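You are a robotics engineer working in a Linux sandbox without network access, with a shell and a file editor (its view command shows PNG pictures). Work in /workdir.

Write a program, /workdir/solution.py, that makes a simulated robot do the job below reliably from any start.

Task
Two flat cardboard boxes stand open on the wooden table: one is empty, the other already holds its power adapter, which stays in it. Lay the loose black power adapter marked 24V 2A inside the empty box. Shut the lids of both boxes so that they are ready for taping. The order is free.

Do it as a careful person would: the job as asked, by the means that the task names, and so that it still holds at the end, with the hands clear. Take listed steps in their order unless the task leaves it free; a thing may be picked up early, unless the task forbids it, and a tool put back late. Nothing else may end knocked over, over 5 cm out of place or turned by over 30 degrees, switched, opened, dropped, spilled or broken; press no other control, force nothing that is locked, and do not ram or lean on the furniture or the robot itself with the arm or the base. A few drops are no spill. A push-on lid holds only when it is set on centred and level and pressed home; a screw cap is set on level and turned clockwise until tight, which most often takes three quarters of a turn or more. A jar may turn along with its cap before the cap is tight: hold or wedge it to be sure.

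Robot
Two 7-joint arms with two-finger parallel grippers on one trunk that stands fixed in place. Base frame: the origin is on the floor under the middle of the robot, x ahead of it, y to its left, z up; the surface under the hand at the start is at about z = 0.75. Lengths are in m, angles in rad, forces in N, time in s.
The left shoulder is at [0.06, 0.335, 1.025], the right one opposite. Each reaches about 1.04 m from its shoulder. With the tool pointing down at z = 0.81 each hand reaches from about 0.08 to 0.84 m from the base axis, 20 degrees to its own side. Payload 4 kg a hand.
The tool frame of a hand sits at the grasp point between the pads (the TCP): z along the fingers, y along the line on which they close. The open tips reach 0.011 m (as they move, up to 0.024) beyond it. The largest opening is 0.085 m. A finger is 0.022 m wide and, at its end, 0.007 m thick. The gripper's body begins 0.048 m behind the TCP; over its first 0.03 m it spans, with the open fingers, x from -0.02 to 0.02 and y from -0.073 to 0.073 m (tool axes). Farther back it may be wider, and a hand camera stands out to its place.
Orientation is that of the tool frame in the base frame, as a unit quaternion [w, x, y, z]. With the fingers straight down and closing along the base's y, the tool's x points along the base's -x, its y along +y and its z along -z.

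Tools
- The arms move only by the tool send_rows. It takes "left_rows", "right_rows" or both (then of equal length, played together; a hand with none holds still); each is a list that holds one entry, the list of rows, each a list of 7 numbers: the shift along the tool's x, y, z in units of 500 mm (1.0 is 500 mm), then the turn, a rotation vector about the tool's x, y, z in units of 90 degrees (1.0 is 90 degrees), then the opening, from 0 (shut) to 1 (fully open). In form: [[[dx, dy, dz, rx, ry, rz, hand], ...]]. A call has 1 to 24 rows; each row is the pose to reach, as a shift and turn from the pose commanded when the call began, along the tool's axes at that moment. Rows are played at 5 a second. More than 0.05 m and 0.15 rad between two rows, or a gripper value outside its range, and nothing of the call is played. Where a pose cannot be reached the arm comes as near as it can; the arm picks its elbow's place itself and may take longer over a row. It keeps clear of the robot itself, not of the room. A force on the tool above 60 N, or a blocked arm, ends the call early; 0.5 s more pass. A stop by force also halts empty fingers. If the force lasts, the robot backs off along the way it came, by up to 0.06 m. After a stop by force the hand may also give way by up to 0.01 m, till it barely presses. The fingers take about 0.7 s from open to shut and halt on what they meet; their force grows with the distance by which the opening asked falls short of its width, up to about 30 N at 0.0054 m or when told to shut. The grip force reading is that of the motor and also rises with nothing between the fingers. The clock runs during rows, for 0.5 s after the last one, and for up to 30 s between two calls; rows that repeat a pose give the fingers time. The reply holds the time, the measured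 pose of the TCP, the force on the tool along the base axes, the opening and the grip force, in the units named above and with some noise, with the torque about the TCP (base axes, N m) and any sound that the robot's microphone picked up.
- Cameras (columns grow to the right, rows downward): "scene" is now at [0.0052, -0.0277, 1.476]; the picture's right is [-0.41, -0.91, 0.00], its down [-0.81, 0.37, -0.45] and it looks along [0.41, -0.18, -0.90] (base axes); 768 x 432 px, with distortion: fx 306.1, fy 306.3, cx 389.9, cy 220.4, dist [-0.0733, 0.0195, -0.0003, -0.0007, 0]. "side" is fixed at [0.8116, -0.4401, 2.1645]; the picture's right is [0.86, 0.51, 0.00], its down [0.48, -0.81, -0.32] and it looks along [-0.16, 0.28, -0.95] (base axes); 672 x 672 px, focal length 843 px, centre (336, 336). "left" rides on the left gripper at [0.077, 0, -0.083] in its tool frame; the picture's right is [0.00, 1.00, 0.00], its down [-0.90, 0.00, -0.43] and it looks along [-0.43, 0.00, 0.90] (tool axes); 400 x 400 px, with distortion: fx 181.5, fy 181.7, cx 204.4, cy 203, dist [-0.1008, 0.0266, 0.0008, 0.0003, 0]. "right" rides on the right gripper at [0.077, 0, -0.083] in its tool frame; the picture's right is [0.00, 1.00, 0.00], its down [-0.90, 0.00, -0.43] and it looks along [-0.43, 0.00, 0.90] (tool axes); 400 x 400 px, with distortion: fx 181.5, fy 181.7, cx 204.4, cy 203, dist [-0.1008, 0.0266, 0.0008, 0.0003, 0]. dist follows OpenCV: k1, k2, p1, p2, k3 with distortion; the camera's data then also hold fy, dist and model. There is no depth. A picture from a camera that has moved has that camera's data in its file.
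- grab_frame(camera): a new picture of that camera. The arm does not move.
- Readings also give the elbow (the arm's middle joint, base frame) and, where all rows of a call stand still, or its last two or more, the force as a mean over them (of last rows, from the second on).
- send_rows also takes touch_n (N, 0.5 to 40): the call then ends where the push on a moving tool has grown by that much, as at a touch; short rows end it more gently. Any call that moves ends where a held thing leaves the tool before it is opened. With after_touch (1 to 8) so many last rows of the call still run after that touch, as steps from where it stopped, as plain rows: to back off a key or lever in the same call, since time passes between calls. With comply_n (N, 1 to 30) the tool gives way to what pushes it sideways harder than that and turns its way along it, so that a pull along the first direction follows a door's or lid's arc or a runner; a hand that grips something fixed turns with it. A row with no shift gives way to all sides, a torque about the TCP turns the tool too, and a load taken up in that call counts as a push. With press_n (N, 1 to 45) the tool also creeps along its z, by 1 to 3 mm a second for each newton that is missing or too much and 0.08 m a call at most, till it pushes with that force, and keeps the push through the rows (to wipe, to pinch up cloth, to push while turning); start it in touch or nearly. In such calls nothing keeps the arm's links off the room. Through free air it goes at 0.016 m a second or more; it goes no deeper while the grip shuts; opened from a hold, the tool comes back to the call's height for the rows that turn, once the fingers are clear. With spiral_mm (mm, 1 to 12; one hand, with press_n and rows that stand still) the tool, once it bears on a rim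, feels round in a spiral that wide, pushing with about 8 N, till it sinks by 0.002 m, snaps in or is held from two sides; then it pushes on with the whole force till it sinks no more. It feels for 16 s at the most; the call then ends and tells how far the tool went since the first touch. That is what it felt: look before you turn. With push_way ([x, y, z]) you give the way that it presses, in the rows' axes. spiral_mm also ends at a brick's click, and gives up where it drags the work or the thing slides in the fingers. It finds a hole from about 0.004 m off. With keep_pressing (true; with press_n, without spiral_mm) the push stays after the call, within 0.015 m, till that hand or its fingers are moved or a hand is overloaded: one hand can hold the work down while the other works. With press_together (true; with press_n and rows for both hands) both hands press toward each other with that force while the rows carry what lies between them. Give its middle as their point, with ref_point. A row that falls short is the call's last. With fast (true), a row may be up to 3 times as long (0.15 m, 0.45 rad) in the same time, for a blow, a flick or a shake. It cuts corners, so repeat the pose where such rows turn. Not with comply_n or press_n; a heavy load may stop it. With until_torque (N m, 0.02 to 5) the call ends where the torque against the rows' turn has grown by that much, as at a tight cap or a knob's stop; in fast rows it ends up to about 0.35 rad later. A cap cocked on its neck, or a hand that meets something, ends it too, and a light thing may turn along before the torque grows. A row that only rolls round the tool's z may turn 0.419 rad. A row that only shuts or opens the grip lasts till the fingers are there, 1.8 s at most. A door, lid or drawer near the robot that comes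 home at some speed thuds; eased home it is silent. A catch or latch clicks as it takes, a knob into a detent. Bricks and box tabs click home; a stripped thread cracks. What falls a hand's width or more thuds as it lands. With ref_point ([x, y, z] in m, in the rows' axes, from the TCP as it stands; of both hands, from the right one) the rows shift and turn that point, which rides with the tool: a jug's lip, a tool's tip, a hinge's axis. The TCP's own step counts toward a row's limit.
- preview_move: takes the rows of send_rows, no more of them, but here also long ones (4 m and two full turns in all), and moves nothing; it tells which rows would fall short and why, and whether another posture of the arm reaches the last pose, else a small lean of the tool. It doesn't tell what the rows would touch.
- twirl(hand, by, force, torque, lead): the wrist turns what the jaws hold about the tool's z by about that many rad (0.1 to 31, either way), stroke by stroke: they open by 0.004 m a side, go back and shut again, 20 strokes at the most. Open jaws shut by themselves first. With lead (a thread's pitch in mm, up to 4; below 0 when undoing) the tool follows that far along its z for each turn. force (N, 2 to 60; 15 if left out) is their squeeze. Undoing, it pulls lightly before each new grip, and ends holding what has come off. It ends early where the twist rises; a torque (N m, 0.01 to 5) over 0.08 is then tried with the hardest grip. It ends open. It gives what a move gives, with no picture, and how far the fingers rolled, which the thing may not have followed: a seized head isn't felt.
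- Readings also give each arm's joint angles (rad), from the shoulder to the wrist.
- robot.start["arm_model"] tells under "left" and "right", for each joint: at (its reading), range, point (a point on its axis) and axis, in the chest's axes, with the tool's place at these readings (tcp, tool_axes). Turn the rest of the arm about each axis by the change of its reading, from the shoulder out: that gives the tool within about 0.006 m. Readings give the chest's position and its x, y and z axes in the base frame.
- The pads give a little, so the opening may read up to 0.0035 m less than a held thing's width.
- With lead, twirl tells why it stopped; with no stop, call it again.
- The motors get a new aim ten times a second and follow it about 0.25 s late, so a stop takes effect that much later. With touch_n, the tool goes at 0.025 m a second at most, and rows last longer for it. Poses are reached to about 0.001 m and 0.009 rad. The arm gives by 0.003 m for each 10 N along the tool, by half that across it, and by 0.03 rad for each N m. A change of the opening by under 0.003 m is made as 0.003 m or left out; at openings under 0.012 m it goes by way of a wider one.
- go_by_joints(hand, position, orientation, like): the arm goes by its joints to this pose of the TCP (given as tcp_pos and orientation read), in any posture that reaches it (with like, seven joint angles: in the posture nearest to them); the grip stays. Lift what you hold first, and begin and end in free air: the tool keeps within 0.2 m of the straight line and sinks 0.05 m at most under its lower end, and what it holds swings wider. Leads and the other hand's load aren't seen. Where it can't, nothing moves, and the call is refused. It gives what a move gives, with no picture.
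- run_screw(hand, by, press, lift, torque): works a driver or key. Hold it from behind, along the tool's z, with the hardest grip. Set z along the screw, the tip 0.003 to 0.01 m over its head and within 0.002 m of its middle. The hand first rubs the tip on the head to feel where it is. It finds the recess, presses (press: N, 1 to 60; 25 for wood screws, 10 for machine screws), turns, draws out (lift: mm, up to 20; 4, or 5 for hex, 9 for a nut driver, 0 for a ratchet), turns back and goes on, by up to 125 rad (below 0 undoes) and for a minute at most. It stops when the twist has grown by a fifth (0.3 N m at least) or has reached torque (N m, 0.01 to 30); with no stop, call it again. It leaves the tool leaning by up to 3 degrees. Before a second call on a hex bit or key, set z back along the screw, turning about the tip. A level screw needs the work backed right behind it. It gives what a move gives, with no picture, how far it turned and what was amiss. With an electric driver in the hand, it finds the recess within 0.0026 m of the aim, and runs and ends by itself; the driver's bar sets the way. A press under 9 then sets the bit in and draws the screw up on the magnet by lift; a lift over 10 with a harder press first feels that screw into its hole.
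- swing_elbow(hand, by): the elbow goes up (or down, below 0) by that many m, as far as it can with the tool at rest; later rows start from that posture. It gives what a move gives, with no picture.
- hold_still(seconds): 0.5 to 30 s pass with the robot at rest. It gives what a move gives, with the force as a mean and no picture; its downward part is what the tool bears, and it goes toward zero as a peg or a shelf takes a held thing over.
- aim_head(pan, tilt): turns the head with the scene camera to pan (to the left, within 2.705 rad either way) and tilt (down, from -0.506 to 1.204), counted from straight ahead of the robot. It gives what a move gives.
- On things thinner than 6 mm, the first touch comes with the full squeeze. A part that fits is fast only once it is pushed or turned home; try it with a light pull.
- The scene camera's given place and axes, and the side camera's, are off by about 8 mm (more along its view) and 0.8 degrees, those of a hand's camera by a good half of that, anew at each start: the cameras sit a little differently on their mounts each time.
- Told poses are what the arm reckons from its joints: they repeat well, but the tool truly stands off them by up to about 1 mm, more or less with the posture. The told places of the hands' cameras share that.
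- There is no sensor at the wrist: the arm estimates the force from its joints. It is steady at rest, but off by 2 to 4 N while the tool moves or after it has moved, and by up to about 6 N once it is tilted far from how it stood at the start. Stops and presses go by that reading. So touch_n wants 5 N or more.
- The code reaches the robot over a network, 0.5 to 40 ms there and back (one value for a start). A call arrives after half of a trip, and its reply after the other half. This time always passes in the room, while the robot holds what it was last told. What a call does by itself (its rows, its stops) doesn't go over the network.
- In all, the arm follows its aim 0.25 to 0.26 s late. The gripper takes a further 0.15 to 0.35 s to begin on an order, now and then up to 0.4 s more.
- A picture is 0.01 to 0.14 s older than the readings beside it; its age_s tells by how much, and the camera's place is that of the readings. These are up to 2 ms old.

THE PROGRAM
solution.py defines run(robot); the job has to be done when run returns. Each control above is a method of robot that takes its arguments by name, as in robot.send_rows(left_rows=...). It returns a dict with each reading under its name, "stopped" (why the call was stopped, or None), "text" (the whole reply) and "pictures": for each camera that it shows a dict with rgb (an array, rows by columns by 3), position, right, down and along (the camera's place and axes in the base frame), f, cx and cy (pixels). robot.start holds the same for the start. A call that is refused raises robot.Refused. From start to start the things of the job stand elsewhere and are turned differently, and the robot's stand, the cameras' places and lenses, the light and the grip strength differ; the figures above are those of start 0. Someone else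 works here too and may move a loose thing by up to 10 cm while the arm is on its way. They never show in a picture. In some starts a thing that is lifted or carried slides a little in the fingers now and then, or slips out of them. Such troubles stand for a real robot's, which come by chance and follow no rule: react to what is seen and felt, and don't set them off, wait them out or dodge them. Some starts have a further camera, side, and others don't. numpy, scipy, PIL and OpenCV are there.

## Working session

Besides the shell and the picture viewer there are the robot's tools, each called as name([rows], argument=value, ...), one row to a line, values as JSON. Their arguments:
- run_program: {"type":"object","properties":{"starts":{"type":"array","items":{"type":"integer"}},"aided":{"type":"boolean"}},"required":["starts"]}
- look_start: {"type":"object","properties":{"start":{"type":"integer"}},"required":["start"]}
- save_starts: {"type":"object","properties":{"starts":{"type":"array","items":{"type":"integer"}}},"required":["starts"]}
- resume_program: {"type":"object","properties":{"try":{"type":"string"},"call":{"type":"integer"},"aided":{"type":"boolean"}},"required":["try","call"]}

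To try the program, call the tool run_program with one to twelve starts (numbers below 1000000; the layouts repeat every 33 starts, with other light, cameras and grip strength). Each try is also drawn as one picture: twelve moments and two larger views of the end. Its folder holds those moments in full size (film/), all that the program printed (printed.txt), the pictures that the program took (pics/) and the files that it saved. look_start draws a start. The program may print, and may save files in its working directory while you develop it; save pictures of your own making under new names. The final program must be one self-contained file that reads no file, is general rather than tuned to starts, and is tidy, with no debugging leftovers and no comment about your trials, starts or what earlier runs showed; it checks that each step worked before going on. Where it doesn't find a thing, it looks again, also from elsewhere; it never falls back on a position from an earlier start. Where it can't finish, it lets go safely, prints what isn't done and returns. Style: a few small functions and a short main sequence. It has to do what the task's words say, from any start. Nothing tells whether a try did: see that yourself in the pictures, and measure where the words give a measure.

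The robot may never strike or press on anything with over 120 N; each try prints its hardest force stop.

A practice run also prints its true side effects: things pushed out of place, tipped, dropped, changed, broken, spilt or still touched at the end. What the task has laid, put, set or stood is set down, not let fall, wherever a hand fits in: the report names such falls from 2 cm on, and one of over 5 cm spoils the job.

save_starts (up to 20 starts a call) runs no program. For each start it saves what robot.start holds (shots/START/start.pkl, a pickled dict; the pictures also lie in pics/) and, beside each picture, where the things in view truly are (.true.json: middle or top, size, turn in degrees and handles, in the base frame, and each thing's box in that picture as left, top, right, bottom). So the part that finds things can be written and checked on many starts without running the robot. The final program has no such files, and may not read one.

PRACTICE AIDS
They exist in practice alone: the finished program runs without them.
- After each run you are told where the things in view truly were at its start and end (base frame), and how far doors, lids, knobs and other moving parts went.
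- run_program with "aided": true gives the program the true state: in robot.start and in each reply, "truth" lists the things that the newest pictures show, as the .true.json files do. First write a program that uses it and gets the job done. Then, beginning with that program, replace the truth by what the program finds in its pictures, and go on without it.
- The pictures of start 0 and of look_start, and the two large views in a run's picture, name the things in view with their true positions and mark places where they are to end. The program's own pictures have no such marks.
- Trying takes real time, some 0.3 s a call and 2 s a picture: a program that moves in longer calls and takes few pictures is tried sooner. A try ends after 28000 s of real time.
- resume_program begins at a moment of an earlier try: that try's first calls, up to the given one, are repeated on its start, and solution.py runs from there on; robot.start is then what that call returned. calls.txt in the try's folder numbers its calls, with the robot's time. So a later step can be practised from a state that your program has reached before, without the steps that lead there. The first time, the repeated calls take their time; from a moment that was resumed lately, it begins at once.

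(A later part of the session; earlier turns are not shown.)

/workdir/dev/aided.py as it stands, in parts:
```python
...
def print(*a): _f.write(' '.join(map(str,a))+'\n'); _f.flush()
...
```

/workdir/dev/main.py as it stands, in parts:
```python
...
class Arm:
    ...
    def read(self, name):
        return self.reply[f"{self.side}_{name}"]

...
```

View /tmp/a.png

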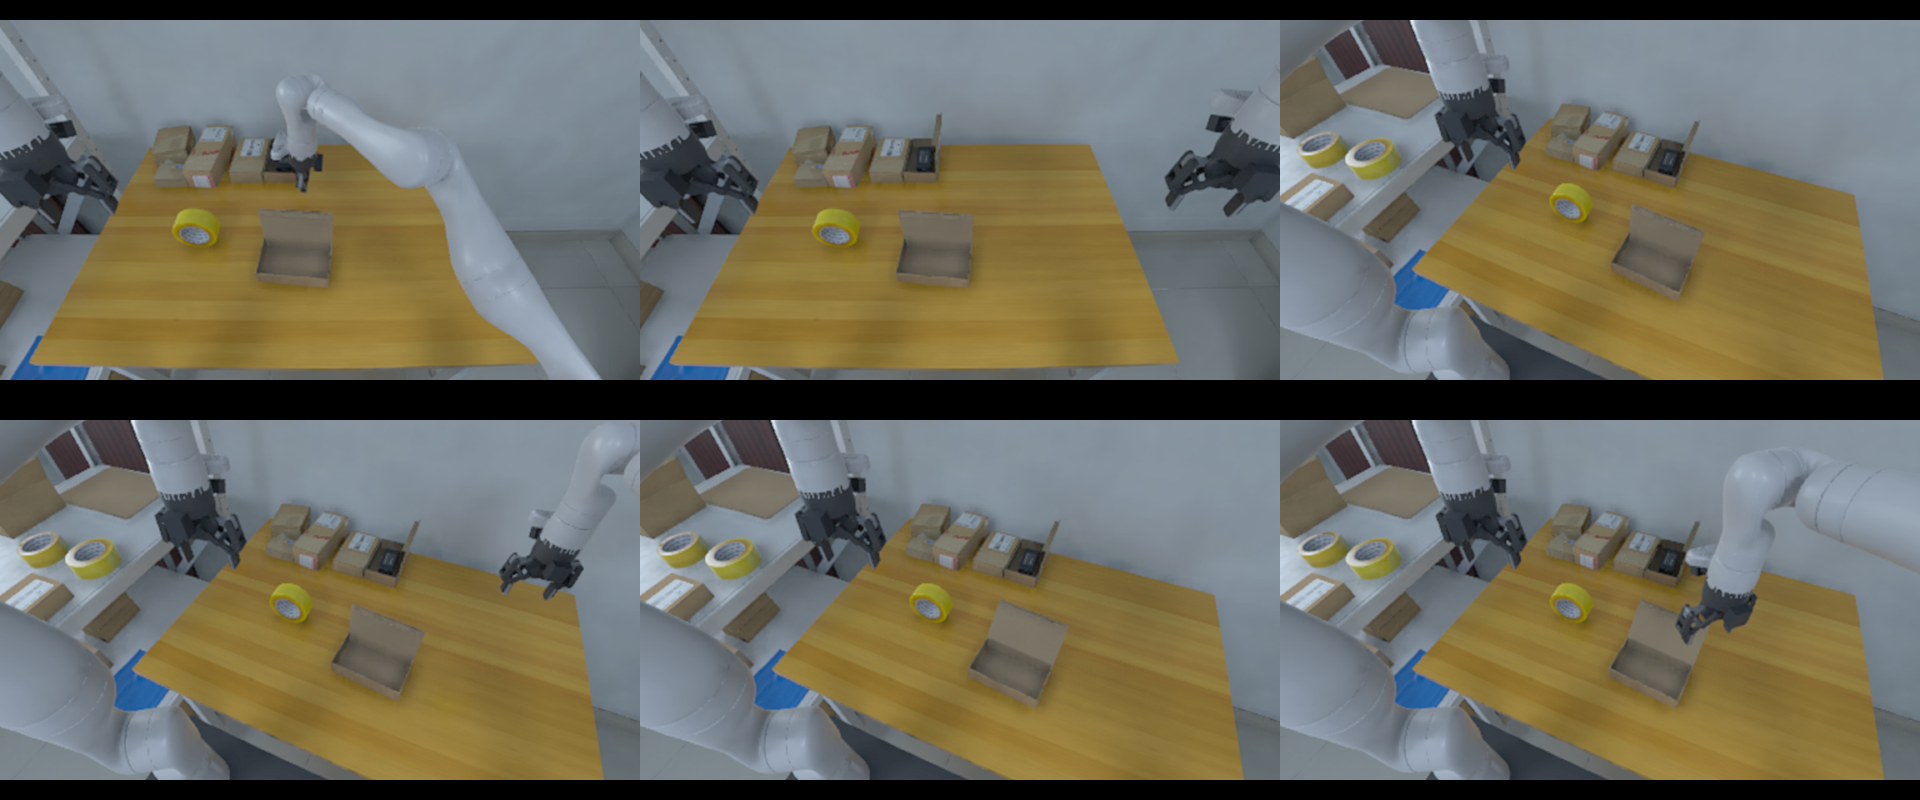

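```bash
cd /workdir && wc -l dev/main.py && cat dev/main.py | sed -n 1,330p
```

```text
634 dev/main.py
"""Lays the loose adapter in the empty box and shuts the lids of both boxes.

A place is (x, y, yaw) on the table; a box's yaw points from its middle to its hinge.
A pose is (position, axes) of a tool. Things are found by fitting their shapes to pictures.
"""
import itertools

import cv2
import numpy as np
from scipy.ndimage import map_coordinates
from scipy.spatial.transform import Rotation

UP = np.array([0.0, 0.0, 1.0])
COMPASS = np.radians(np.arange(0, 360, 10))
TABLE = 0.75
WORKSPACE = np.array([[0.35, -0.5], [0.95, 0.5]])
TRAVEL_Z = TABLE + 0.23
ADAPTER_SIZE = np.array([0.118, 0.052, 0.031])
BOX_SIZE = np.array([0.114, 0.192, 0.047])
LID_ANGLE = np.radians(95)

SHOULDERS = {"left": np.array([0.06, 0.335, 1.025]), "right": np.array([0.06, -0.335, 1.025])}
ARM_REACH = 0.72  # shoulder to wrist
HAND_LENGTH = 0.31  # wrist to TCP
FULL_GAP = 0.085
TIP = 0.024  # shut fingertips beyond the TCP
# Lowest and highest corners, in tool axes, of the room taken by fingers, gripper body and camera.
HAND_ROOM = np.array([[[-0.02, -0.055, -0.3], [0.02, 0.055, 0.025]],
                      [[-0.04, -0.075, -0.3], [0.04, 0.075, -0.04]],
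                      [[0.0, -0.04, -0.3], [0.11, 0.04, -0.06]]])
# The way into a box past its lid and tuck flap: height over its floor, shift to its front, roll in degrees.
ENTRY = [(0.17, 0.010, 6), (0.11, 0.010, 8), (0.075, 0.010, 11), (0.045, 0.007, 13), (0.025, 0.002, 10), (0.003, 0.002, 6)]
PITCHES = np.radians([0, 10, -10, 20, 30])


class Unfinished(Exception):
    """A step of the job could not be done."""


# ---------------------------------------------------------------- geometry

def flat(angle):
    return np.array([np.cos(angle), np.sin(angle), 0.0])


def turn(vector):
    return Rotation.from_rotvec(vector).as_matrix()


def wrap(angle, period=2 * np.pi):
    return (angle + period / 2) % period - period / 2


def above(place, height=0.0):
    return np.r_[place[:2], TABLE + height]


def distance(a, b):
    return np.linalg.norm(a[..., :2] - b[:2], axis=-1)


def facing_like(place, other):
    """The place, half turned if that brings its yaw nearer to the other's."""
    return np.r_[place[:2], other[2] + wrap(place[2] - other[2], np.pi)]


def frames(places):
    """Origins and axes of things standing at these places."""
    places = np.atleast_2d(places)
    return places * [1, 1, 0] + TABLE * UP, turn(places[:, 2:] * UP)


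def placed(points, origins, axes):
    return origins[:, None] + points @ axes.transpose(0, 2, 1)


def swing(a, b):
    """Rotation vector of the shortest turn from direction a to direction b."""
    axis = np.cross(a, b)
    sine = np.linalg.norm(axis)
    return axis * np.arctan2(sine, a @ b) / max(sine, 1e-9)


def downward(heading):
    """Tool axes with the fingers down and the camera on the side of this heading."""
    return np.column_stack([flat(heading), flat(heading - np.pi / 2), -UP])


def subdivide(poses, step):
    way = []
    for (start, start_axes), (end, end_axes) in zip(poses, poses[1:]):
        twist = Rotation.from_matrix(end_axes @ start_axes.T).as_rotvec()
        count = int(max(np.linalg.norm(end - start) / step, np.linalg.norm(twist) / 0.13)) + 1
        way += [(start + (end - start) * k, turn(twist * k) @ start_axes) for k in np.arange(1, count + 1) / count]
    return way


# ---------------------------------------------------------------- seeing

class Shape:
    """Rectangles (corner, side, side) of one material, with points on their edges and just inside them."""

    def __init__(self, faces, material, spacing, least_match=0.0):
        self.material, self.least_match = material, least_match
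        faces = np.array(faces, float)
        self.corners = faces[:, 0]
        normals = np.cross(faces[:, 1], faces[:, 2])
        normals /= np.linalg.norm(normals, axis=1)[:, None]
        self.to_face = np.linalg.inv(np.stack([faces[:, 1], faces[:, 2], normals], axis=2))
        edges, skin = [], []
        for corner, *sides in faces:
            for a, b in (sides, sides[::-1]):
                count = int(np.linalg.norm(a) / spacing) + 1
                inset = 0.006 / np.linalg.norm(b)
                for k in (np.arange(count) + 0.5) / count:
                    edges += [np.r_[corner + k * a + j * b, a / np.linalg.norm(a)] for j in (0, 1)]
                    skin += [corner + k * a + j * b for j in (inset, 1 - inset)]
        edges = np.unique(np.round(edges, 5), axis=0)
        self.points, self.tangents, self.skin = edges[:, :3], edges[:, 3:], np.array(skin)

    def visible(self, eyes):
        """For each eye, which edge points no face of the shape hides."""
        point, eye = (np.einsum("kij,nkj->ink", self.to_face, q[:, None] - self.corners).astype(np.float32)
                      for q in (self.points, eyes))
        point, eye = point[:, None], eye[:, :, None]
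        hit = point[:2] + (eye[:2] - point[:2]) * point[2] / (point[2] - eye[2] + 1e-12)
        return ~((point[2] * np.sign(eye[2]) < -1e-3) & (abs(hit - 0.5) < 0.5).all(0)).any(-1)


def cuboid(size, foot=(0, 0, 0)):
    """The six faces, the top one last, of a cuboid with the middle of its underside at `foot`."""
    x, y, z = np.diag(size)
    low = foot - (x + y) / 2
    return [(low, x, y), (low, x, z), (low + y, x, z), (low, y, z), (low + x, y, z), (low + z, x, y)]


def open_lid():
    """The faces of a standing lid and of its tuck flap."""
    hinge = BOX_SIZE * [0.5, -0.5, 1]
    span, along, inward = np.diag([-1, 1, -1]) @ turn([0, LID_ANGLE, 0]).T
    return [(hinge, BOX_SIZE[0] * span, BOX_SIZE[1] * along),
            (hinge + 0.106 * span + 0.012 * along, 0.018 * inward, (BOX_SIZE[1] - 0.024) * along)]


OPEN_BOX = Shape(cuboid(BOX_SIZE)[:5] + open_lid(), "card", 0.02, 0.32)
BOX_BODY = Shape(cuboid(BOX_SIZE), "card", 0.01, 0.35)
ADAPTER = Shape(cuboid(ADAPTER_SIZE), "black", 0.015, 0.5)
OPEN_PADS = Shape([face for y in (0.04575, -0.04575) for face in cuboid([0.022, 0.0065, 0.035], (0, y, -0.0265))],
                  "black", 0.003)


def ramp(value, low, high):
    return np.clip((value - low) / (high - low), 0, 1)


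def climb(score, start, steps):
    """Refines three numbers from coarse to fine; gives the best score and the numbers."""
    around = np.array(list(itertools.product((0, -1, 1), repeat=3))) * steps
    for slack, scale in ((2, 1), (2, 1), (1, 0.5), (1, 0.5), (0, 0.25), (0, 0.25), (0, 0.12), (0, 0.12), (0, 0.06)):
        tries = start + around * scale
        values = score(tries, slack)
        start = tries[values.argmax()]
    return values.max(), start


class View:
    """A picture with its camera's data, maps of its materials and maps of its edges by direction."""

    def __init__(self, picture):
        self.camera = picture
        self.position = np.array(picture["position"])
        self.axes = np.column_stack([picture["right"], picture["down"], picture["along"]])
        rgb = cv2.GaussianBlur(picture["rgb"].astype(np.float32), (0, 0), 0.9) + 4
        redness = np.log(rgb[..., 0] / rgb[..., 2])
        warmth = redness - np.percentile(redness, 10)
        light = rgb[..., 0] / np.percentile(rgb[..., 0], 70)
        wood = ramp(warmth, 1.0, 1.2)
        black = cv2.dilate(ramp(warmth, 0.32, 0.16) * ramp(light, 0.8, 0.5), np.ones((7, 7)))
        card_or_hidden = np.maximum(ramp(warmth, 0.2, 0.35) - wood, 0.6 * black)
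        self.materials = {"wood": wood, "black": black, "card": card_or_hidden}
        features = np.dstack([np.tanh(redness / 2), 0.15 * np.log(rgb.sum(2))])
        gx, gy = (cv2.Sobel(features, -1, *order, scale=1 / 8) for order in ((1, 0), (0, 1)))
        angles = np.linspace(0, np.pi, 12, endpoint=False, dtype=np.float32)
        across = np.array([np.linalg.norm(gy * np.cos(a) - gx * np.sin(a), axis=2) for a in angles])
        strength = np.maximum(across - np.roll(across, 6, axis=0), 0)
        self.edges = [np.array([cv2.blur(cv2.dilate(s / (s + 0.02), np.ones((n, n))), (n, n)) for s in strength])
                      for n in (1, 3, 5)]

    def project(self, points):
        local = (points - self.position) @ self.axes
        depth = np.maximum(local[..., 2], 0.01)
        x, y = local[..., 0] / depth, local[..., 1] / depth
        k1, k2, p1, p2, k3 = self.camera["dist"]
        r2 = x * x + y * y
        gain = 1 + r2 * (k1 + r2 * (k2 + r2 * k3))
        return (self.camera["cy"] + self.camera["fy"] * (y * gain + p1 * (r2 + 2 * y * y) + 2 * p2 * x * y),
                self.camera["cx"] + self.camera["f"] * (x * gain + p2 * (r2 + 2 * x * x) + 2 * p1 * x * y))

    def cover(self, material, points, places):
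        """For each place, the share of a thing's points that fall on this material."""
        return map_coordinates(self.materials[material], self.project(placed(points, *frames(places))), order=1).mean(1)

    def edge_match(self, shape, origins, axes, slack):
        seen = shape.visible(np.einsum("nj,nji->ni", self.position - origins, axes))
        row, column = self.project(placed(shape.points, origins, axes))
        next_row, next_column = self.project(placed(shape.points + 0.002 * shape.tangents, origins, axes))
        direction = np.round(np.arctan2(next_row - row, next_column - column) * 12 / np.pi) % 12
        support = map_coordinates(self.edges[slack], (direction, row, column), order=1, cval=0.3)
        return (seen * support).sum(1) / seen.sum(1)

    def fits(self, shape, centre, radius, count):
        """Up to `count` pairs of match and place for the shape within `radius` of `centre`, best first."""
        def match(places, slack):
            return self.edge_match(shape, *frames(places), slack) + self.cover(shape.material, shape.skin, places) - 1

        step = min(0.012, 0.03 * (self.position[2] - TABLE))
        span = step * np.arange(-int(radius / step), int(radius / step) + 1)
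        places = np.array(list(itertools.product(centre[0] + span, centre[1] + span, [0])))
        places = places[(distance(places, centre) <= radius) & (self.cover(shape.material, shape.skin[::7], places) > 0.25)]
        if len(places):
            places = (places[:, None] + COMPASS[:, None] * UP).reshape(-1, 3)
            places = places[self.cover(shape.material, shape.skin[::7], places) > 0.7]
        values = np.array([v for i in range(0, len(places), 1000) for v in match(places[i:i + 1000], 2)])
        found = []
        while len(places) and len(found) < count:
            seed = places[values.argmax()]
            found.append(climb(match, seed, [step / 2, step / 2, 0.06]))
            unlike = (distance(places, seed) > 0.03) | (abs(wrap(places[:, 2] - seed[2])) > 0.4)
            places, values = places[unlike], values[unlike]
        return sorted(found, key=lambda fit: -fit[0])

    def find(self, shape, centre, radius):
        """The shape's place near `centre`, or None if it isn't there."""
        return next((place for match, place in self.fits(shape, centre, radius, 5) if match > shape.least_match), None)

    def confirm(self, shape, place, radius):
        """The refined place of a thing that may be partly hidden, or None if it fits best elsewhere."""
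        for _, seen in self.fits(shape, place, radius, 5)[:1]:
            seen = facing_like(seen, place)
            if distance(seen, place) < 0.014 and abs(seen[2] - place[2]) < 0.15:
                return seen
        return None

    def mount_error(self, point, axes):
        """How far, in tool axes, a hand's camera sits off its told place, judged by the open fingertips."""
        def match(errors, slack):
            return self.edge_match(OPEN_PADS, point - errors @ axes.T, np.tile(axes, (len(errors), 1, 1)), slack)

        grid = np.array(list(itertools.product(np.linspace(-0.015, 0.015, 13), repeat=3)))
        return climb(match, grid[match(grid, 2).argmax()], 0.002)[1]


# ---------------------------------------------------------------- moving

class Arm:
    def __init__(self, robot, side):
        self.robot, self.side, self.shoulder = robot, side, SHOULDERS[side]
        self.reply, self.gap, self.parked, self.clicked = robot.start, FULL_GAP, False, False
        self.mount_errors = [View(robot.start["pictures"][side]).mount_error(*self.pose())]

    def read(self, name):
        return self.reply[f"{self.side}_{name}"]

    def pose(self):
        return np.array(self.read("tcp_pos")), Rotation.from_quat(np.roll(self.read("orientation"), -1)).as_matrix()

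    def holds_adapter(self):
        return self.gap == 0 and abs(self.read("finger_gap") - ADAPTER_SIZE[1]) < 0.005

    def bearing(self, point):
        return np.arctan2(point[1] - self.shoulder[1], point[0] - self.shoulder[0])

    def lean(self, point, axes, ahead=0.0):
        """Least turn about a point `ahead` of the TCP that brings the wrist within reach."""
        ray, length = point - self.shoulder, HAND_LENGTH + ahead
        far = np.linalg.norm(ray)
        allowed = np.arccos(np.clip((far ** 2 + length ** 2 - ARM_REACH ** 2) / (2 * far * length), -1, 1))
        whole = swing(axes[:, 2], ray)
        return whole * max(0.0, 1 - allowed / np.linalg.norm(whole))

    def reachable(self, point, axes, ahead=0.0):
        axes = turn(self.lean(point, axes, ahead)) @ axes
        return point - ahead * axes[:, 2], axes

    def tilt_and_spin(self, point, axes):
        """The tool's tilt from plumb, and its spin, which is 0 in the middle of the last joint's range."""
        tilt = swing(-UP, axes[:, 2])
        x = turn(-tilt) @ axes[:, 0]
        return tilt, wrap(np.arctan2(x[1], x[0]) - self.bearing(point))

    def awkwardness(self, point, axes, obstacles):
        """How much a pose overtaxes the reach, winds the wrist and crowds the obstacle points."""
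        spin = abs(self.tilt_and_spin(point, axes)[1])
        local = ((obstacles - point) @ axes)[:, None]
        crowding = np.minimum(local - HAND_ROOM[:, 0], HAND_ROOM[:, 1] - local).min(2).max(initial=0)
        return np.linalg.norm(self.lean(point, axes)) + max(0.001 * spin, spin - 2.6) + 20 * crowding

    def move(self, poses, step=0.04, **options):
        """Goes through the poses, `step` metres a row; tells whether it got to the last one."""
        while poses:
            start, start_axes = self.pose()
            way = subdivide([(start, start_axes)] + poses, step)
            way, poses = way[:24], way[24:]
            rows = [np.r_[(point - start) @ start_axes / 0.5, Rotation.from_matrix(start_axes.T @ axes).as_rotvec() / (np.pi / 2),
                          self.gap / FULL_GAP].tolist() for point, axes in way]
            self.reply = self.robot.send_rows(**{f"{self.side}_rows": [rows]}, **options)
            self.parked = False
            self.clicked |= "click" in str(self.reply.get("heard"))
            if self.reply["stopped"] or np.linalg.norm(self.pose()[0] - way[-1][0]) > 0.02:
                return False
        return True

    def feel(self, poses, force=8):
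        """Moves slowly and stops at a touch."""
        return self.move(poses, 0.005, touch_n=force)

    def travel(self, goal, axes):
        """Rises over all that is on the table, crosses without overwinding the wrist and sinks to the goal."""
        start, start_axes = self.pose()
        tilt, spin = self.tilt_and_spin(start, start_axes)
        joint = self.read("joint angles")[6] * (1 if self.side == "right" else -1)
        first = np.r_[start[:2], max(start[2], TRAVEL_Z), tilt, joint + wrap(spin - joint)]
        last = np.hstack([goal[:2], max(goal[2], TRAVEL_Z), *self.tilt_and_spin(goal, axes)])
        count = int(max(distance(first, last) / 0.035, 2 * abs(last[6] - first[6]))) + 3
        way = [self.reachable(s[:3], turn(s[3:6]) @ downward(self.bearing(s) + s[6])) for s in np.linspace(first, last, count)]
        return self.move(way + way[-1:]) and (goal[2] >= TRAVEL_Z or self.feel([(goal, axes)], 10))

    def grip(self, gap):
        self.gap = gap
        self.move([self.pose()] * 5)
```

```bash
cd /workdir && cat dev/main.py | sed -n 330,700p; echo ------; cat dev/debug.py; echo -----; cat dev/h1.py; echo ----; cat dev/ed.py; cat dev/rep.py
```

```text
        self.move([self.pose()] * 5)

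    def park(self):
        if not self.parked:
            point = self.shoulder * [1, 1.15, 1] + [0.28, 0, 0.12]
            self.parked = self.travel(point, downward(self.bearing(point)))

    def view(self):
        view = View(self.robot.grab_frame(camera=self.side)["pictures"][self.side])
        if self.read("finger_gap") > FULL_GAP - 0.001:
            self.mount_errors.append(view.mount_error(*self.pose()))
        view.position += self.pose()[1] @ np.median(self.mount_errors, axis=0)
        return view

    def look_at(self, spot, heading):
        self.travel(*self.reachable(above(spot, 0.05) - 0.03 * flat(heading), downward(heading), 0.22))
        return self.view()


class Body:
    """The head and both arms, of which one works while the other is parked."""

    def __init__(self, robot):
        self.robot = robot
        self.arms = [Arm(robot, side) for side in SHOULDERS]

    def park(self, but=None):
        for arm in self.arms:
            if arm is not but:
                arm.park()

    def survey(self, pan=0.0):
        self.park()
        self.robot.aim_head(pan=pan, tilt=0.85)
        return View(self.robot.grab_frame(camera="scene")["pictures"]["scene"])

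    def look_at(self, spot):
        """Looks down on the spot with the handiest arm; gives the arm and its view."""
        spot = np.clip(spot[:2], *WORKSPACE)
        arm = min(self.arms, key=lambda arm: max(distance(spot, arm.shoulder), 0.65) + 0.01 * arm.parked)
        self.park(but=arm)
        arm.gap = FULL_GAP
        return arm, arm.look_at(spot, arm.bearing(spot))

    def spots_to_search(self, shape):
        """Where the head sees something like the shape, then spots all over the table."""
        for pan in (0.0, -0.4, 0.4):
            places = [place for _, place in self.survey(pan).fits(shape, WORKSPACE.mean(0), 0.65, 20)]
            yield from [p for i, p in enumerate(places) if all(distance(p, q) > 0.08 for q in places[:i])][:4]
        yield from np.array(list(itertools.product((0.45, 0.65, 0.85), (-0.4, -0.2, 0.0, 0.2, 0.4))))


# ---------------------------------------------------------------- finding the things

def lies_in(adapter, box):
    """Whether the whole adapter is within the box's walls."""
    local = (placed(ADAPTER.points, *frames(adapter))[0] - above(box)) @ turn(box[2] * UP)
    return bool((abs(local[:, :2]) < BOX_SIZE[:2] / 2 + 0.004).all())


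def find_boxes(body):
    """The places of the empty and of the full open box."""
    boxes = {}
    for spot in body.spots_to_search(OPEN_BOX):
        if all(distance(spot, box) > 0.08 for box in boxes.values()):
            view = body.look_at(spot)[1]
            box = view.find(OPEN_BOX, spot, 0.14)
            if box is not None and distance(box, spot) > 0.04:
                view = body.look_at(box)[1]
                box = view.find(OPEN_BOX, box, 0.12)
            if box is not None:
                boxes.setdefault("empty" if view.find(ADAPTER, box, 0.05) is None else "full", box)
        if len(boxes) == 2:
            return boxes["empty"], boxes["full"]
    raise Unfinished("an empty and a full open box were not both found")


def inspect_box(body, box):
    """Looks at a box, if need be from several sides; gives the arm used, the box's place and whether it is open."""
    for shift in ((0, 0), (-0.07, 0), (0, 0.07), (0, -0.07)):
        arm, view = body.look_at(box[:2] + shift)
        place = view.find(OPEN_BOX, box, 0.12)
        if place is not None:
            return arm, place, True
        place = view.find(BOX_BODY, box, 0.05)
        if place is not None and abs(wrap(place[2] - box[2], np.pi)) < 0.5:
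            return arm, facing_like(place, box), False
    raise Unfinished("a box is no longer to be seen")


def find_adapter(body, full_box, last_seen):
    """The place of the adapter that doesn't belong to the full box."""
    for spot in itertools.chain(last_seen, body.spots_to_search(ADAPTER)):
        if distance(spot, full_box) > 0.06:
            for match, place in body.look_at(spot)[1].fits(ADAPTER, spot, 0.2, 8):
                if match > ADAPTER.least_match and distance(place, full_box) > 0.06:
                    return place
    raise Unfinished("the loose adapter was not found")


# ---------------------------------------------------------------- packing

def grasp_pose(place, pitch):
    """Tool pose that holds an adapter lying at the place, pitched about the jaws' line."""
    axes = downward(place[2]) @ turn([0, pitch, 0])
    return above(place, 0.011 + 0.012 * abs(pitch)) - 0.021 * axes[:, 2] + flat(place[2]) * 0.008 * np.tan(pitch), axes


def entry_poses(box, side, pitch):
    """Tool poses that bring a held adapter down to the box's floor, turned by `side` from the box's yaw."""
    point, axes = grasp_pose(box + side * UP, pitch)
    poses = []
    for lift, shift, roll in ENTRY:
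        rolled = turn(np.radians(roll) * flat(box[2] - np.pi / 2))
        poses.append((above(box, 0.003 + lift) - shift * flat(box[2]) + rolled @ (point - above(box)), rolled @ axes))
    return poses


def outlines(boxes):
    return np.reshape([placed(OPEN_BOX.points, *frames(box)) for box in boxes], (-1, 3))


def plan_pick(arm, pitch, adapter, boxes):
    """The cost and the turn from the adapter's yaw of the better of its two grasps."""
    return min((arm.awkwardness(*grasp_pose(adapter + flip * UP, pitch), outlines(boxes)) + 0.05 * abs(pitch), flip)
               for flip in (0, np.pi))


def plan_entry(arm, pitch, box, full_box):
    """The cost and the turn from the box's yaw of the better of the two ways to lay the adapter in."""
    return min((max(arm.awkwardness(*pose, outlines([full_box])) for pose in entry_poses(box, side, pitch)[3:]), side)
               for side in (np.pi / 2, -np.pi / 2))


def choose_hold(body, adapter, box, full_box):
    """The arm and pitch to pick with, whether the hand has room, and whether that hold also suits the box."""
    holds = list(itertools.product(body.arms, PITCHES))
    picking = np.array([plan_pick(*hold, adapter, [box, full_box])[0] for hold in holds])
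    laying = np.array([plan_entry(*hold, box, full_box)[0] for hold in holds])
    direct = (picking + laying).min() < picking.min() + laying.min() + 0.08
    return *holds[np.argmin(picking + laying if direct else picking)], picking.min() < 0.08, direct


def free_place(view):
    """A clear place on the table within easy reach of both arms."""
    places = np.array(list(itertools.product(np.linspace(0.36, 0.66, 11), np.linspace(-0.24, 0.24, 17), [0])))
    patch = np.array(list(itertools.product(np.linspace(-0.1, 0.1, 9), np.linspace(-0.09, 0.09, 9), [0])))
    return places[np.argmax(view.cover("wood", patch, places) - 0.1 * distance(places, places.mean(0)))]


def drag(arm, adapter, goal, obstacles):
    """Presses the shut fingertips on the adapter and slides it to the goal."""
    shift = above(goal) - above(adapter)
    tilt = turn(0.25 * np.cross(UP, shift) / np.linalg.norm(shift))
    poses = [arm.reachable(above(adapter, ADAPTER_SIZE[2]), tilt @ downward(heading), TIP) for heading in COMPASS]
    point, axes = min(poses, key=lambda pose: arm.awkwardness(*pose, obstacles))
    arm.gap = 0
    if arm.travel(*arm.reachable(point + 0.05 * UP, axes)) and not arm.feel([(point - 0.015 * UP, axes)]):
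        arm.move([arm.pose()] * 4 + [(arm.pose()[0] + shift, axes)], 0.004, press_n=10)


def drag_clear(arm, adapter, boxes):
    """Slides an adapter that can't be gripped away from the boxes and toward the middle of the table."""
    obstacles = outlines(boxes)
    goal = max((adapter + 0.06 * flat(heading) for heading in COMPASS),
               key=lambda goal: min(distance(obstacles, goal).min(), 0.12) - 0.2 * distance(goal, WORKSPACE.mean(0)))
    drag(arm, adapter, goal, obstacles)


def pick(arm, adapter, pitch):
    """Comes down in two stages, making sure at each that the adapter is still there; tells whether it was gripped."""
    arm.gap = FULL_GAP
    for lift in (0.09, 0.0):
        point, axes = grasp_pose(adapter, pitch)
        pose = arm.reachable(point + lift * UP, axes)
        arrived = arm.travel(*pose) if lift else arm.feel([arm.reachable(point + 0.04 * UP, axes), pose])
        adapter = arm.view().confirm(ADAPTER, adapter, 0.05) if arrived else None
        if adapter is None:
            return False
    arm.grip(0)
    gripped = arm.holds_adapter()
    if not gripped:
        arm.grip(FULL_GAP)
    arm.move([arm.reachable(np.r_[point[:2], TRAVEL_Z], axes)], 0.02)
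    return gripped


def lay_down(arm, poses):
    """Feels its way down the poses, lets go only if the adapter has come to rest at their end, and backs out."""
    way = [arm.reachable(*pose) for pose in poses]
    if arm.travel(*way[0]):
        arm.feel(way[1:])
        height = arm.pose()[0][2]
        if height < way[-1][0][2] + 0.018 and arm.holds_adapter():
            arm.grip(ADAPTER_SIZE[1] + 0.006)
        arm.move([pose for pose in way[::-1] if pose[0][2] > height], 0.01)


def lay_on_table(arm, place, pitch):
    point, axes = grasp_pose(place, pitch)
    lay_down(arm, [(point + 0.1 * UP, axes), (point, axes)])


def lay_in_box(arm, box, full_box, pitch):
    """Looks past the held adapter to make sure that the box is still there, and lays the adapter in."""
    side = plan_entry(arm, pitch, box, full_box)[1]
    view = arm.look_at(above(box) - 0.08 * flat(box[2]) - 0.04 * flat(box[2] + side), box[2] + side)
    box = view.confirm(OPEN_BOX, box, 0.12) if arm.holds_adapter() else None
    if box is not None:
        lay_down(arm, entry_poses(box, side, pitch))


def carry(body, adapter, box, full_box, stuck):
    """Brings the adapter into the box, or else to a better place; tells whether it could be moved."""
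    arm, pitch, has_room, direct = choose_hold(body, adapter, box, full_box)
    adapter = adapter + plan_pick(arm, pitch, adapter, [box, full_box])[1] * UP
    rest = adapter if direct else free_place(body.survey())
    body.park(but=arm)
    if stuck or not has_room:
        drag_clear(arm, adapter, [box, full_box])
        return True
    try:
        gripped = pick(arm, adapter, pitch)
        if direct and arm.holds_adapter():
            lay_in_box(arm, box, full_box, pitch)
        return gripped
    finally:
        for place in (rest, adapter):
            if arm.holds_adapter():
                lay_on_table(arm, place, pitch)


def pack(body, box, full_box):
    """Carries the loose adapter until it is seen lying in the box; gives the box's place."""
    adapter, stuck = find_adapter(body, full_box, []), False
    for _ in range(16):
        moved = carry(body, adapter, box, full_box, stuck)
        hand = next(arm.pose()[0] for arm in body.arms if not arm.parked)
        box = inspect_box(body, box)[1]
        before, adapter = adapter, find_adapter(body, full_box, [hand, adapter])
        if lies_in(adapter, box):
            return box
        stuck = not moved and distance(adapter, before) < 0.008
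    raise Unfinished("the adapter could not be laid in the box")


# ---------------------------------------------------------------- shutting

def lid_pose(arm, box, along, degrees, clear=0.012):
    """Pose of the shut fingertips, `clear` behind the outer part of a lid that stands at this angle."""
    out, angle = flat(box[2]), np.radians(degrees)
    hinge = above(box, 0.048) + 0.055 * out + along * np.cross(UP, out)
    span, normal = UP * np.sin(angle) - out * np.cos(angle), UP * np.cos(angle) + out * np.sin(angle)
    return arm.reachable(hinge + 0.095 * span + clear * normal, downward(arm.bearing(hinge)), 0.012)


def push_lid_home(arm, box, force, open_boxes):
    """Swings the lid down from behind and presses it; tells whether it was felt level with the rim."""
    obstacles = lid_points(open_boxes)
    along = min((0, 0.03, -0.03, 0.06, -0.06), key=lambda along: 40 * along ** 2 + max(
        arm.awkwardness(*lid_pose(arm, box, along, 90, clear), obstacles) for clear in (0.06, 0.03)))
    arm.gap = 0
    if not arm.travel(*lid_pose(arm, box, along, 90, 0.06)):
        return False
    arc = [lid_pose(arm, box, along, degrees) for degrees in range(90, 0, -10)]
    touched = not arm.feel(arc + [lid_pose(arm, box, along, 0, 0.0)], force)
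    point, axes = arm.pose()
    fingertip = point[2] - abs(axes[2]) @ [0.011, 0.007, TIP]
    arm.move([arm.reachable(point + 0.05 * UP, axes)])
    return touched and abs(fingertip - TABLE - BOX_SIZE[2]) < 0.006


def shut(body, box, open_boxes):
    """Shuts a lid until it is seen down and has clicked, or has twice been felt level."""
    arm, box, _ = inspect_box(body, box)
    felt_level = 0
    for force in (12, 20, 20, 20):
        arm.clicked = False
        felt_level += push_lid_home(arm, box, force, open_boxes)
        home = arm.clicked or felt_level >= 2
        arm, box, stands_open = inspect_box(body, box)
        if home and not stands_open:
            return
    raise Unfinished("a lid would not stay shut")


def attempt(work, step, body, *arguments):
    """Gives the step's result, or says what is left undone and gives None."""
    try:
        return step(body, *arguments)
    except (Unfinished, body.robot.Refused) as reason:
        print(f"Not done: {work} ({reason}).")
        return None


def run(robot):
    body = Body(robot)
    boxes = attempt("the whole job", find_boxes, body)
    if boxes:
        empty_box, full_box = boxes
        box = attempt("packing and shutting the empty box", pack, body, empty_box, full_box)
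        if box is not None:
            attempt("shutting the newly packed box", shut, body, box, [full_box])
        attempt("shutting the box that was already full", shut, body, full_box, [empty_box] if box is None else [])
    attempt("parking the arms", Body.park, body)
------


# ---- development logging
import pickle as _pk, time as _tm
_f=open('log.txt','w'); _TR={}; _SH=[]; _N='twenty-four volt two amp '
def _log(*a): _f.write(' '.join(map(str,a))+'\n'); _f.flush()
def _fmt(x):
    if isinstance(x,np.ndarray): return str(x.round(3)) if x.size<8 else '<arr>'
    if isinstance(x,(list,tuple)): return '('+','.join(map(_fmt,x[:4]))+')'
    if isinstance(x,Arm): return x.side
    if isinstance(x,(Body,View)): return '.'
    if isinstance(x,Shape): return [k for k,v in globals().items() if v is x][0]
    return f'{x:.3f}' if isinstance(x,(float,np.floating)) else str(x)
def _trace(f):
    def g(*a,**k):
        _log('>',f.__name__,*map(_fmt,a)); r=f(*a,**k); _log('<',f.__name__,_fmt(r)); return r
    return g
for _n in 'find_boxes inspect_box find_adapter choose_hold free_place pick lay_on_table lay_in_box push_lid_home shut lies_in drag'.split():
    if _n in globals(): globals()[_n]=_trace(globals()[_n])
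_fits=View.fits
def _fits2(self,shape,centre,radius,count):
    r=_fits(self,shape,centre,radius,count); _log('   fit',len(_SH)-1,_fmt(shape),_fmt(r[:2]))
    if _SH and r: _SH[-1]['fits'].append((_fmt(shape),r[0])); _SH[-1]['position']=self.position
    return r
View.fits=_fits2
class _Spy:
    def __init__(s,r): s.r=r; s.start=r.start; s.Refused=r.Refused; s.note(r.start)
    def note(s,rep):
        for t in rep.get('truth') or []: _TR[t['name']+('_top' if 'top' in t else '')]=t
    def __getattr__(s,n): return getattr(s.r,n)
    def grab_frame(s,camera):
        g=s.r.grab_frame(camera=camera); s.note(g); _SH.append(dict(cam=camera,pic=g['pictures'][camera],truth=dict(_TR),fits=[],reply={k:v for k,v in s.last.items() if k.startswith(camera)})); return g
    def send_rows(s,**k):
        r=s.last=s.r.send_rows(**k); s.note(r); h='left' if 'left_rows' in k else 'right'; t=''
        if _TR:
            try: a=_TR[_N+'power adapter'];b=_TR[_N+'adapter box_top']; t=f"| ad {a['centre']} {a['yaw']} {a['tilt']} box {b['top'][:2]} {b['yaw']} lids {_TR[_N+'adapter box lid']['now']} {_TR['gashed adapter box lid']['now']}"
            except KeyError: pass
        _log(f"  t{r['clock']} {h[0]} {np.round(r[h+'_tcp_pos'],3)} q7 {r[h+'_joint angles'][6]:.1f} F{r[h+'_contact_force']} gap {r[h+'_finger_gap']}",k.get('touch_n',''),t,r.get('heard') or '',('STOP '+r['stopped'][:110]) if r['stopped'] else '')
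        return r
_run=run
def run(robot):
    t=_tm.process_time()
    try: _run(_Spy(robot))
    finally: _pk.dump(_SH,open('shots.pkl','wb')); _log('cpu',_tm.process_time()-t)
-----

# harness: shove the adapter against the box's back or front wall first; later shove it against the front wall inside
_pack=pack
def pack(body,box,full):
    ad=find_adapter(body,full,[])
    arm,pitch,_,_=choose_hold(body,ad,box,full)
    ad=ad+plan_pick(arm,pitch,ad,[box,full])[1]*UP
    body.park(but=arm)
    while not (pick(arm,ad,pitch) and arm.holds_adapter()): ad=facing_like(find_adapter(body,full,[ad]),ad); body.park(but=arm)
    s=1 if flat(box[2])[1]<0.3 else -1
    spot=facing_like(box+s*0.15*flat(box[2])+UP*np.pi/2,np.array([0,0,arm.bearing(box)]))
    lay_on_table(arm,spot,pitch)
    p,R=grasp_pose(spot,0); arm.gap=0
    arm.travel(*arm.reachable(p+s*0.05*flat(box[2]),R)); arm.move([arm.reachable(p-s*0.028*flat(box[2]),R)],0.005)
    _log('#### shoved')
    box=_pack(body,box,full)
    arm,v=body.look_at(box); ad=v.find(ADAPTER,box,.05)
    _log('#### to front'); drag(arm,ad,ad-0.03*flat(box[2]),outlines([box,full]))
    return box
----
class Ed:
    def __init__(s,p='/workdir/dev/main.py'): s.p=p; s.t=open(p).read()
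    def rep(s,a,b,n=1):
        assert s.t.count(a)>=1 and (n==0 or s.t.count(a)==n),(a,s.t.count(a)); s.t=s.t.replace(a,b)
    def span(s,a,b,new):
        assert s.t.count(a)==1,(a,s.t.count(a)); i=s.t.index(a); j=s.t.index(b,i+1) if b else len(s.t); s.t=s.t[:i]+new+s.t[j:]
    def save(s): open(s.p,'w').write(s.t)
import sys,glob,re
for d in sorted(glob.glob(f'/workdir/runs/{sys.argv[1]}_*'),key=lambda d:int(d.split('start')[1])):
    t=open(d+'/log.txt').read(); L=[l for l in t.split('\n') if l.startswith('  t')]
    print(d.split('/')[-1],L[-1].split()[0],'picks',t.count('> pick'),'drops',t.count('left the tool'),'putdown',t.count('> lay_on'),'pushes',t.count('> push_lid'),'clicks',t.count('click'),'thuds',t.count('thud'),re.findall(r'< choose_hold (.*)',t)[:1],open(d+'/printed.txt').read().strip()[:40],L[-1].split('|')[1] if '|' in L[-1] else '')
```

```bash
cd /workdir && sed -i 's/obstacles = lid_points(open_boxes)/obstacles = outlines(open_boxes)/' dev/main.py && cat > dev/undef.py <<'E'
import sys,symtable,builtins,ast
src=open(sys.argv[1]).read(); top=symtable.symtable(src,'x','exec')
defined={s.get_name() for s in top.get_symbols() if s.is_assigned() or s.is_imported() or s.is_namespace()}
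used=set()
def walk(t):
    for s in t.get_symbols():
        if s.is_referenced() and (t is top or s.is_global()): used.add(s.get_name())
    for c in t.get_children(): walk(c)
walk(top)
print('undefined',used-defined-set(dir(builtins))); print('unused',defined-used)
print('longest',max(map(len,src.split('\n'))), 'lines',src.count('\n'))
E
python dev/undef.py dev/main.py; cp dev/main.py solution.py; grep -n -A14 '#### shoved' runs/010_start4/log.txt | cut -c1-260 | head -5; grep -n -A12 '> drag' runs/010_start4/log.txt | cut -c1-300 | head -40
```

```text
undefined set()
unused {'run'}
longest 130 lines 634
42:#### shoved
43-> find_adapter . [0.887 0.148 4.679] ()
44-  t90.3 r [ 0.343 -0.385  1.147] q7 0.0 F[0.2, 0.1, -1.6] gap 0.0  | ad [0.547, 0.069, 0.765] -96.0 0 box [0.463, 0.077] -5.0 lids 92.9 95.0  
45-  t91.0 r [ 0.34  -0.385  1.145] q7 0.0 F[-1.9, 0.4, 0.1] gap 0.0  | ad [0.547, 0.069, 0.765] -96.0 0 box [0.463, 0.077] -5.0 lids 92.9 95.0  
46-   fit 7 ADAPTER ((0.566,[0.893 0.149 3.22 ]),(0.566,[0.893 0.149 0.079]))
79:> drag right [0.547 0.068 7.748] [0.607 0.058 7.748] <arr>
80-  t143.3 r [0.554 0.067 0.981] q7 -0.7 F[-0.4, -0.3, 0.2] gap 0.0  | ad [0.547, 0.069, 0.765] -96.0 0 box [0.463, 0.077] -5.0 lids 92.9 95.0  
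81-  t148.6 r [0.554 0.068 0.864] q7 -0.6 F[-0.8, -1.3, -0.8] gap 0.0 10 | ad [0.547, 0.069, 0.765] -96.0 0 box [0.463, 0.077] -5.0 lids 92.9 95.0  
82-  t149.5 r [0.553 0.067 0.855] q7 -0.6 F[-1.2, -0.7, -1.5] gap 0.0 10 | ad [0.547, 0.069, 0.765] -96.0 0 box [0.463, 0.077] -5.0 lids 92.9 95.0  
83-  t152.3 r [0.554 0.067 0.817] q7 -0.6 F[-0.4, -1.1, 3.6] gap 0.0 8 | ad [0.547, 0.069, 0.765] -96.0 0 box [0.462, 0.077] -5.0 lids 93.6 95.0  STOP stopped in row 11 (right hand): the force on the tool changed by as much as was asked; the commanded pose now 
84-  t156.8 r [0.604 0.058 0.783] q7 -0.6 F[-3.3, -1.2, -1.1] gap 0.0  | ad [0.547, 0.069, 0.765] -96.0 0 box [0.442, 0.076] -6.0 lids 129.4 95.0  
85-< drag None
86-> inspect_box . [0.464 0.078 6.184]
87-  t160.9 r [0.443 0.056 1.019] q7 -0.1 F[-0.1, -1.1, -2.4] gap 0.0851  | ad [0.547, 0.069, 0.765] -96.0 0 box [0.442, 0.076] -6.0 lids 129.4 95.0  
88-   fit 21 OPEN_BOX ((0.304,[0.444 0.073 6.15 ]),(0.223,[ 0.494  0.068 -0.105]))
89-   fit 21 BOX_BODY ((0.647,[0.44  0.074 3.031]),(0.647,[0.44  0.074 6.172]))
90-< inspect_box (right,[0.44  0.074 6.172],False)
91-> find_adapter . [0.887 0.148 4.679] ([0.604 0.058 0.783],[0.547 0.068 4.607])
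--
131:> drag left [0.547 0.068 4.59 ] [0.606 0.058 4.59 ] <arr>
132-  t225.2 l [0.553 0.068 0.978] q7 -0.1 F[1.1, -0.7, 1.5] gap 0.0  | ad [0.547, 0.069, 0.765] -96.0 0 box [0.442, 0.076] -6.0 lids 129.4 95.0  
133-  t230.5 l [0.552 0.067 0.859] q7 -0.2 F[1.2, -0.2, 1.6] gap 0.0 10 | ad [0.547, 0.069, 0.765] -96.0 0 box [0.413, 0.078] -6.0 lids 160.0 95.0  
134-  t231.2 l [0.553 0.067 0.855] q7 -0.2 F[0.1, 1.1, 1.6] gap 0.0 10 | ad [0.547, 0.069, 0.765] -96.0 0 box [0.413, 0.078] -6.0 lids 162.3 95.0  
135-  t234.0 l [0.553 0.068 0.812] q7 -0.2 F[1.4, 0.8, 3.8] gap 0.0 8 | ad [0.547, 0.069, 0.765] -96.0 0 box [0.417, 0.078] -6.0 lids 170.0 95.0  STOP stopped in row 11 (left hand): the force on the tool changed by as much as was asked; the commanded pose now l
136-  t238.5 l [0.609 0.057 0.81 ] q7 -0.1 F[-4.0, 2.5, 11.2] gap 0.0  | ad [0.601, 0.06, 0.765] -97.0 0 box [0.468, 0.07] -7.0 lids 130.9 95.0  
137-< drag None
138-> inspect_box . [0.44  0.074 6.172]
139-  t241.6 l [0.416 0.09  1.013] q7 -0.2 F[1.6, 0.9, -0.6] gap 0.0851  | ad [0.601, 0.06, 0.765] -97.0 0 box [0.468, 0.07] -7.0 lids 130.8 95.0  
140-   fit 37 OPEN_BOX ((0.232,[0.514 0.062 3.012]),(0.199,[0.557 0.096 4.572]))
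141-   fit 37 BOX_BODY ((0.386,[0.477 0.069 3.023]),(0.386,[0.477 0.069 6.165]))
142-< inspect_box (left,[0.477 0.069 6.165],False)
143-> find_adapter . [0.887 0.148 4.679] ([0.609 0.057 0.81 ],[0.547 0.068 4.59 ])
```

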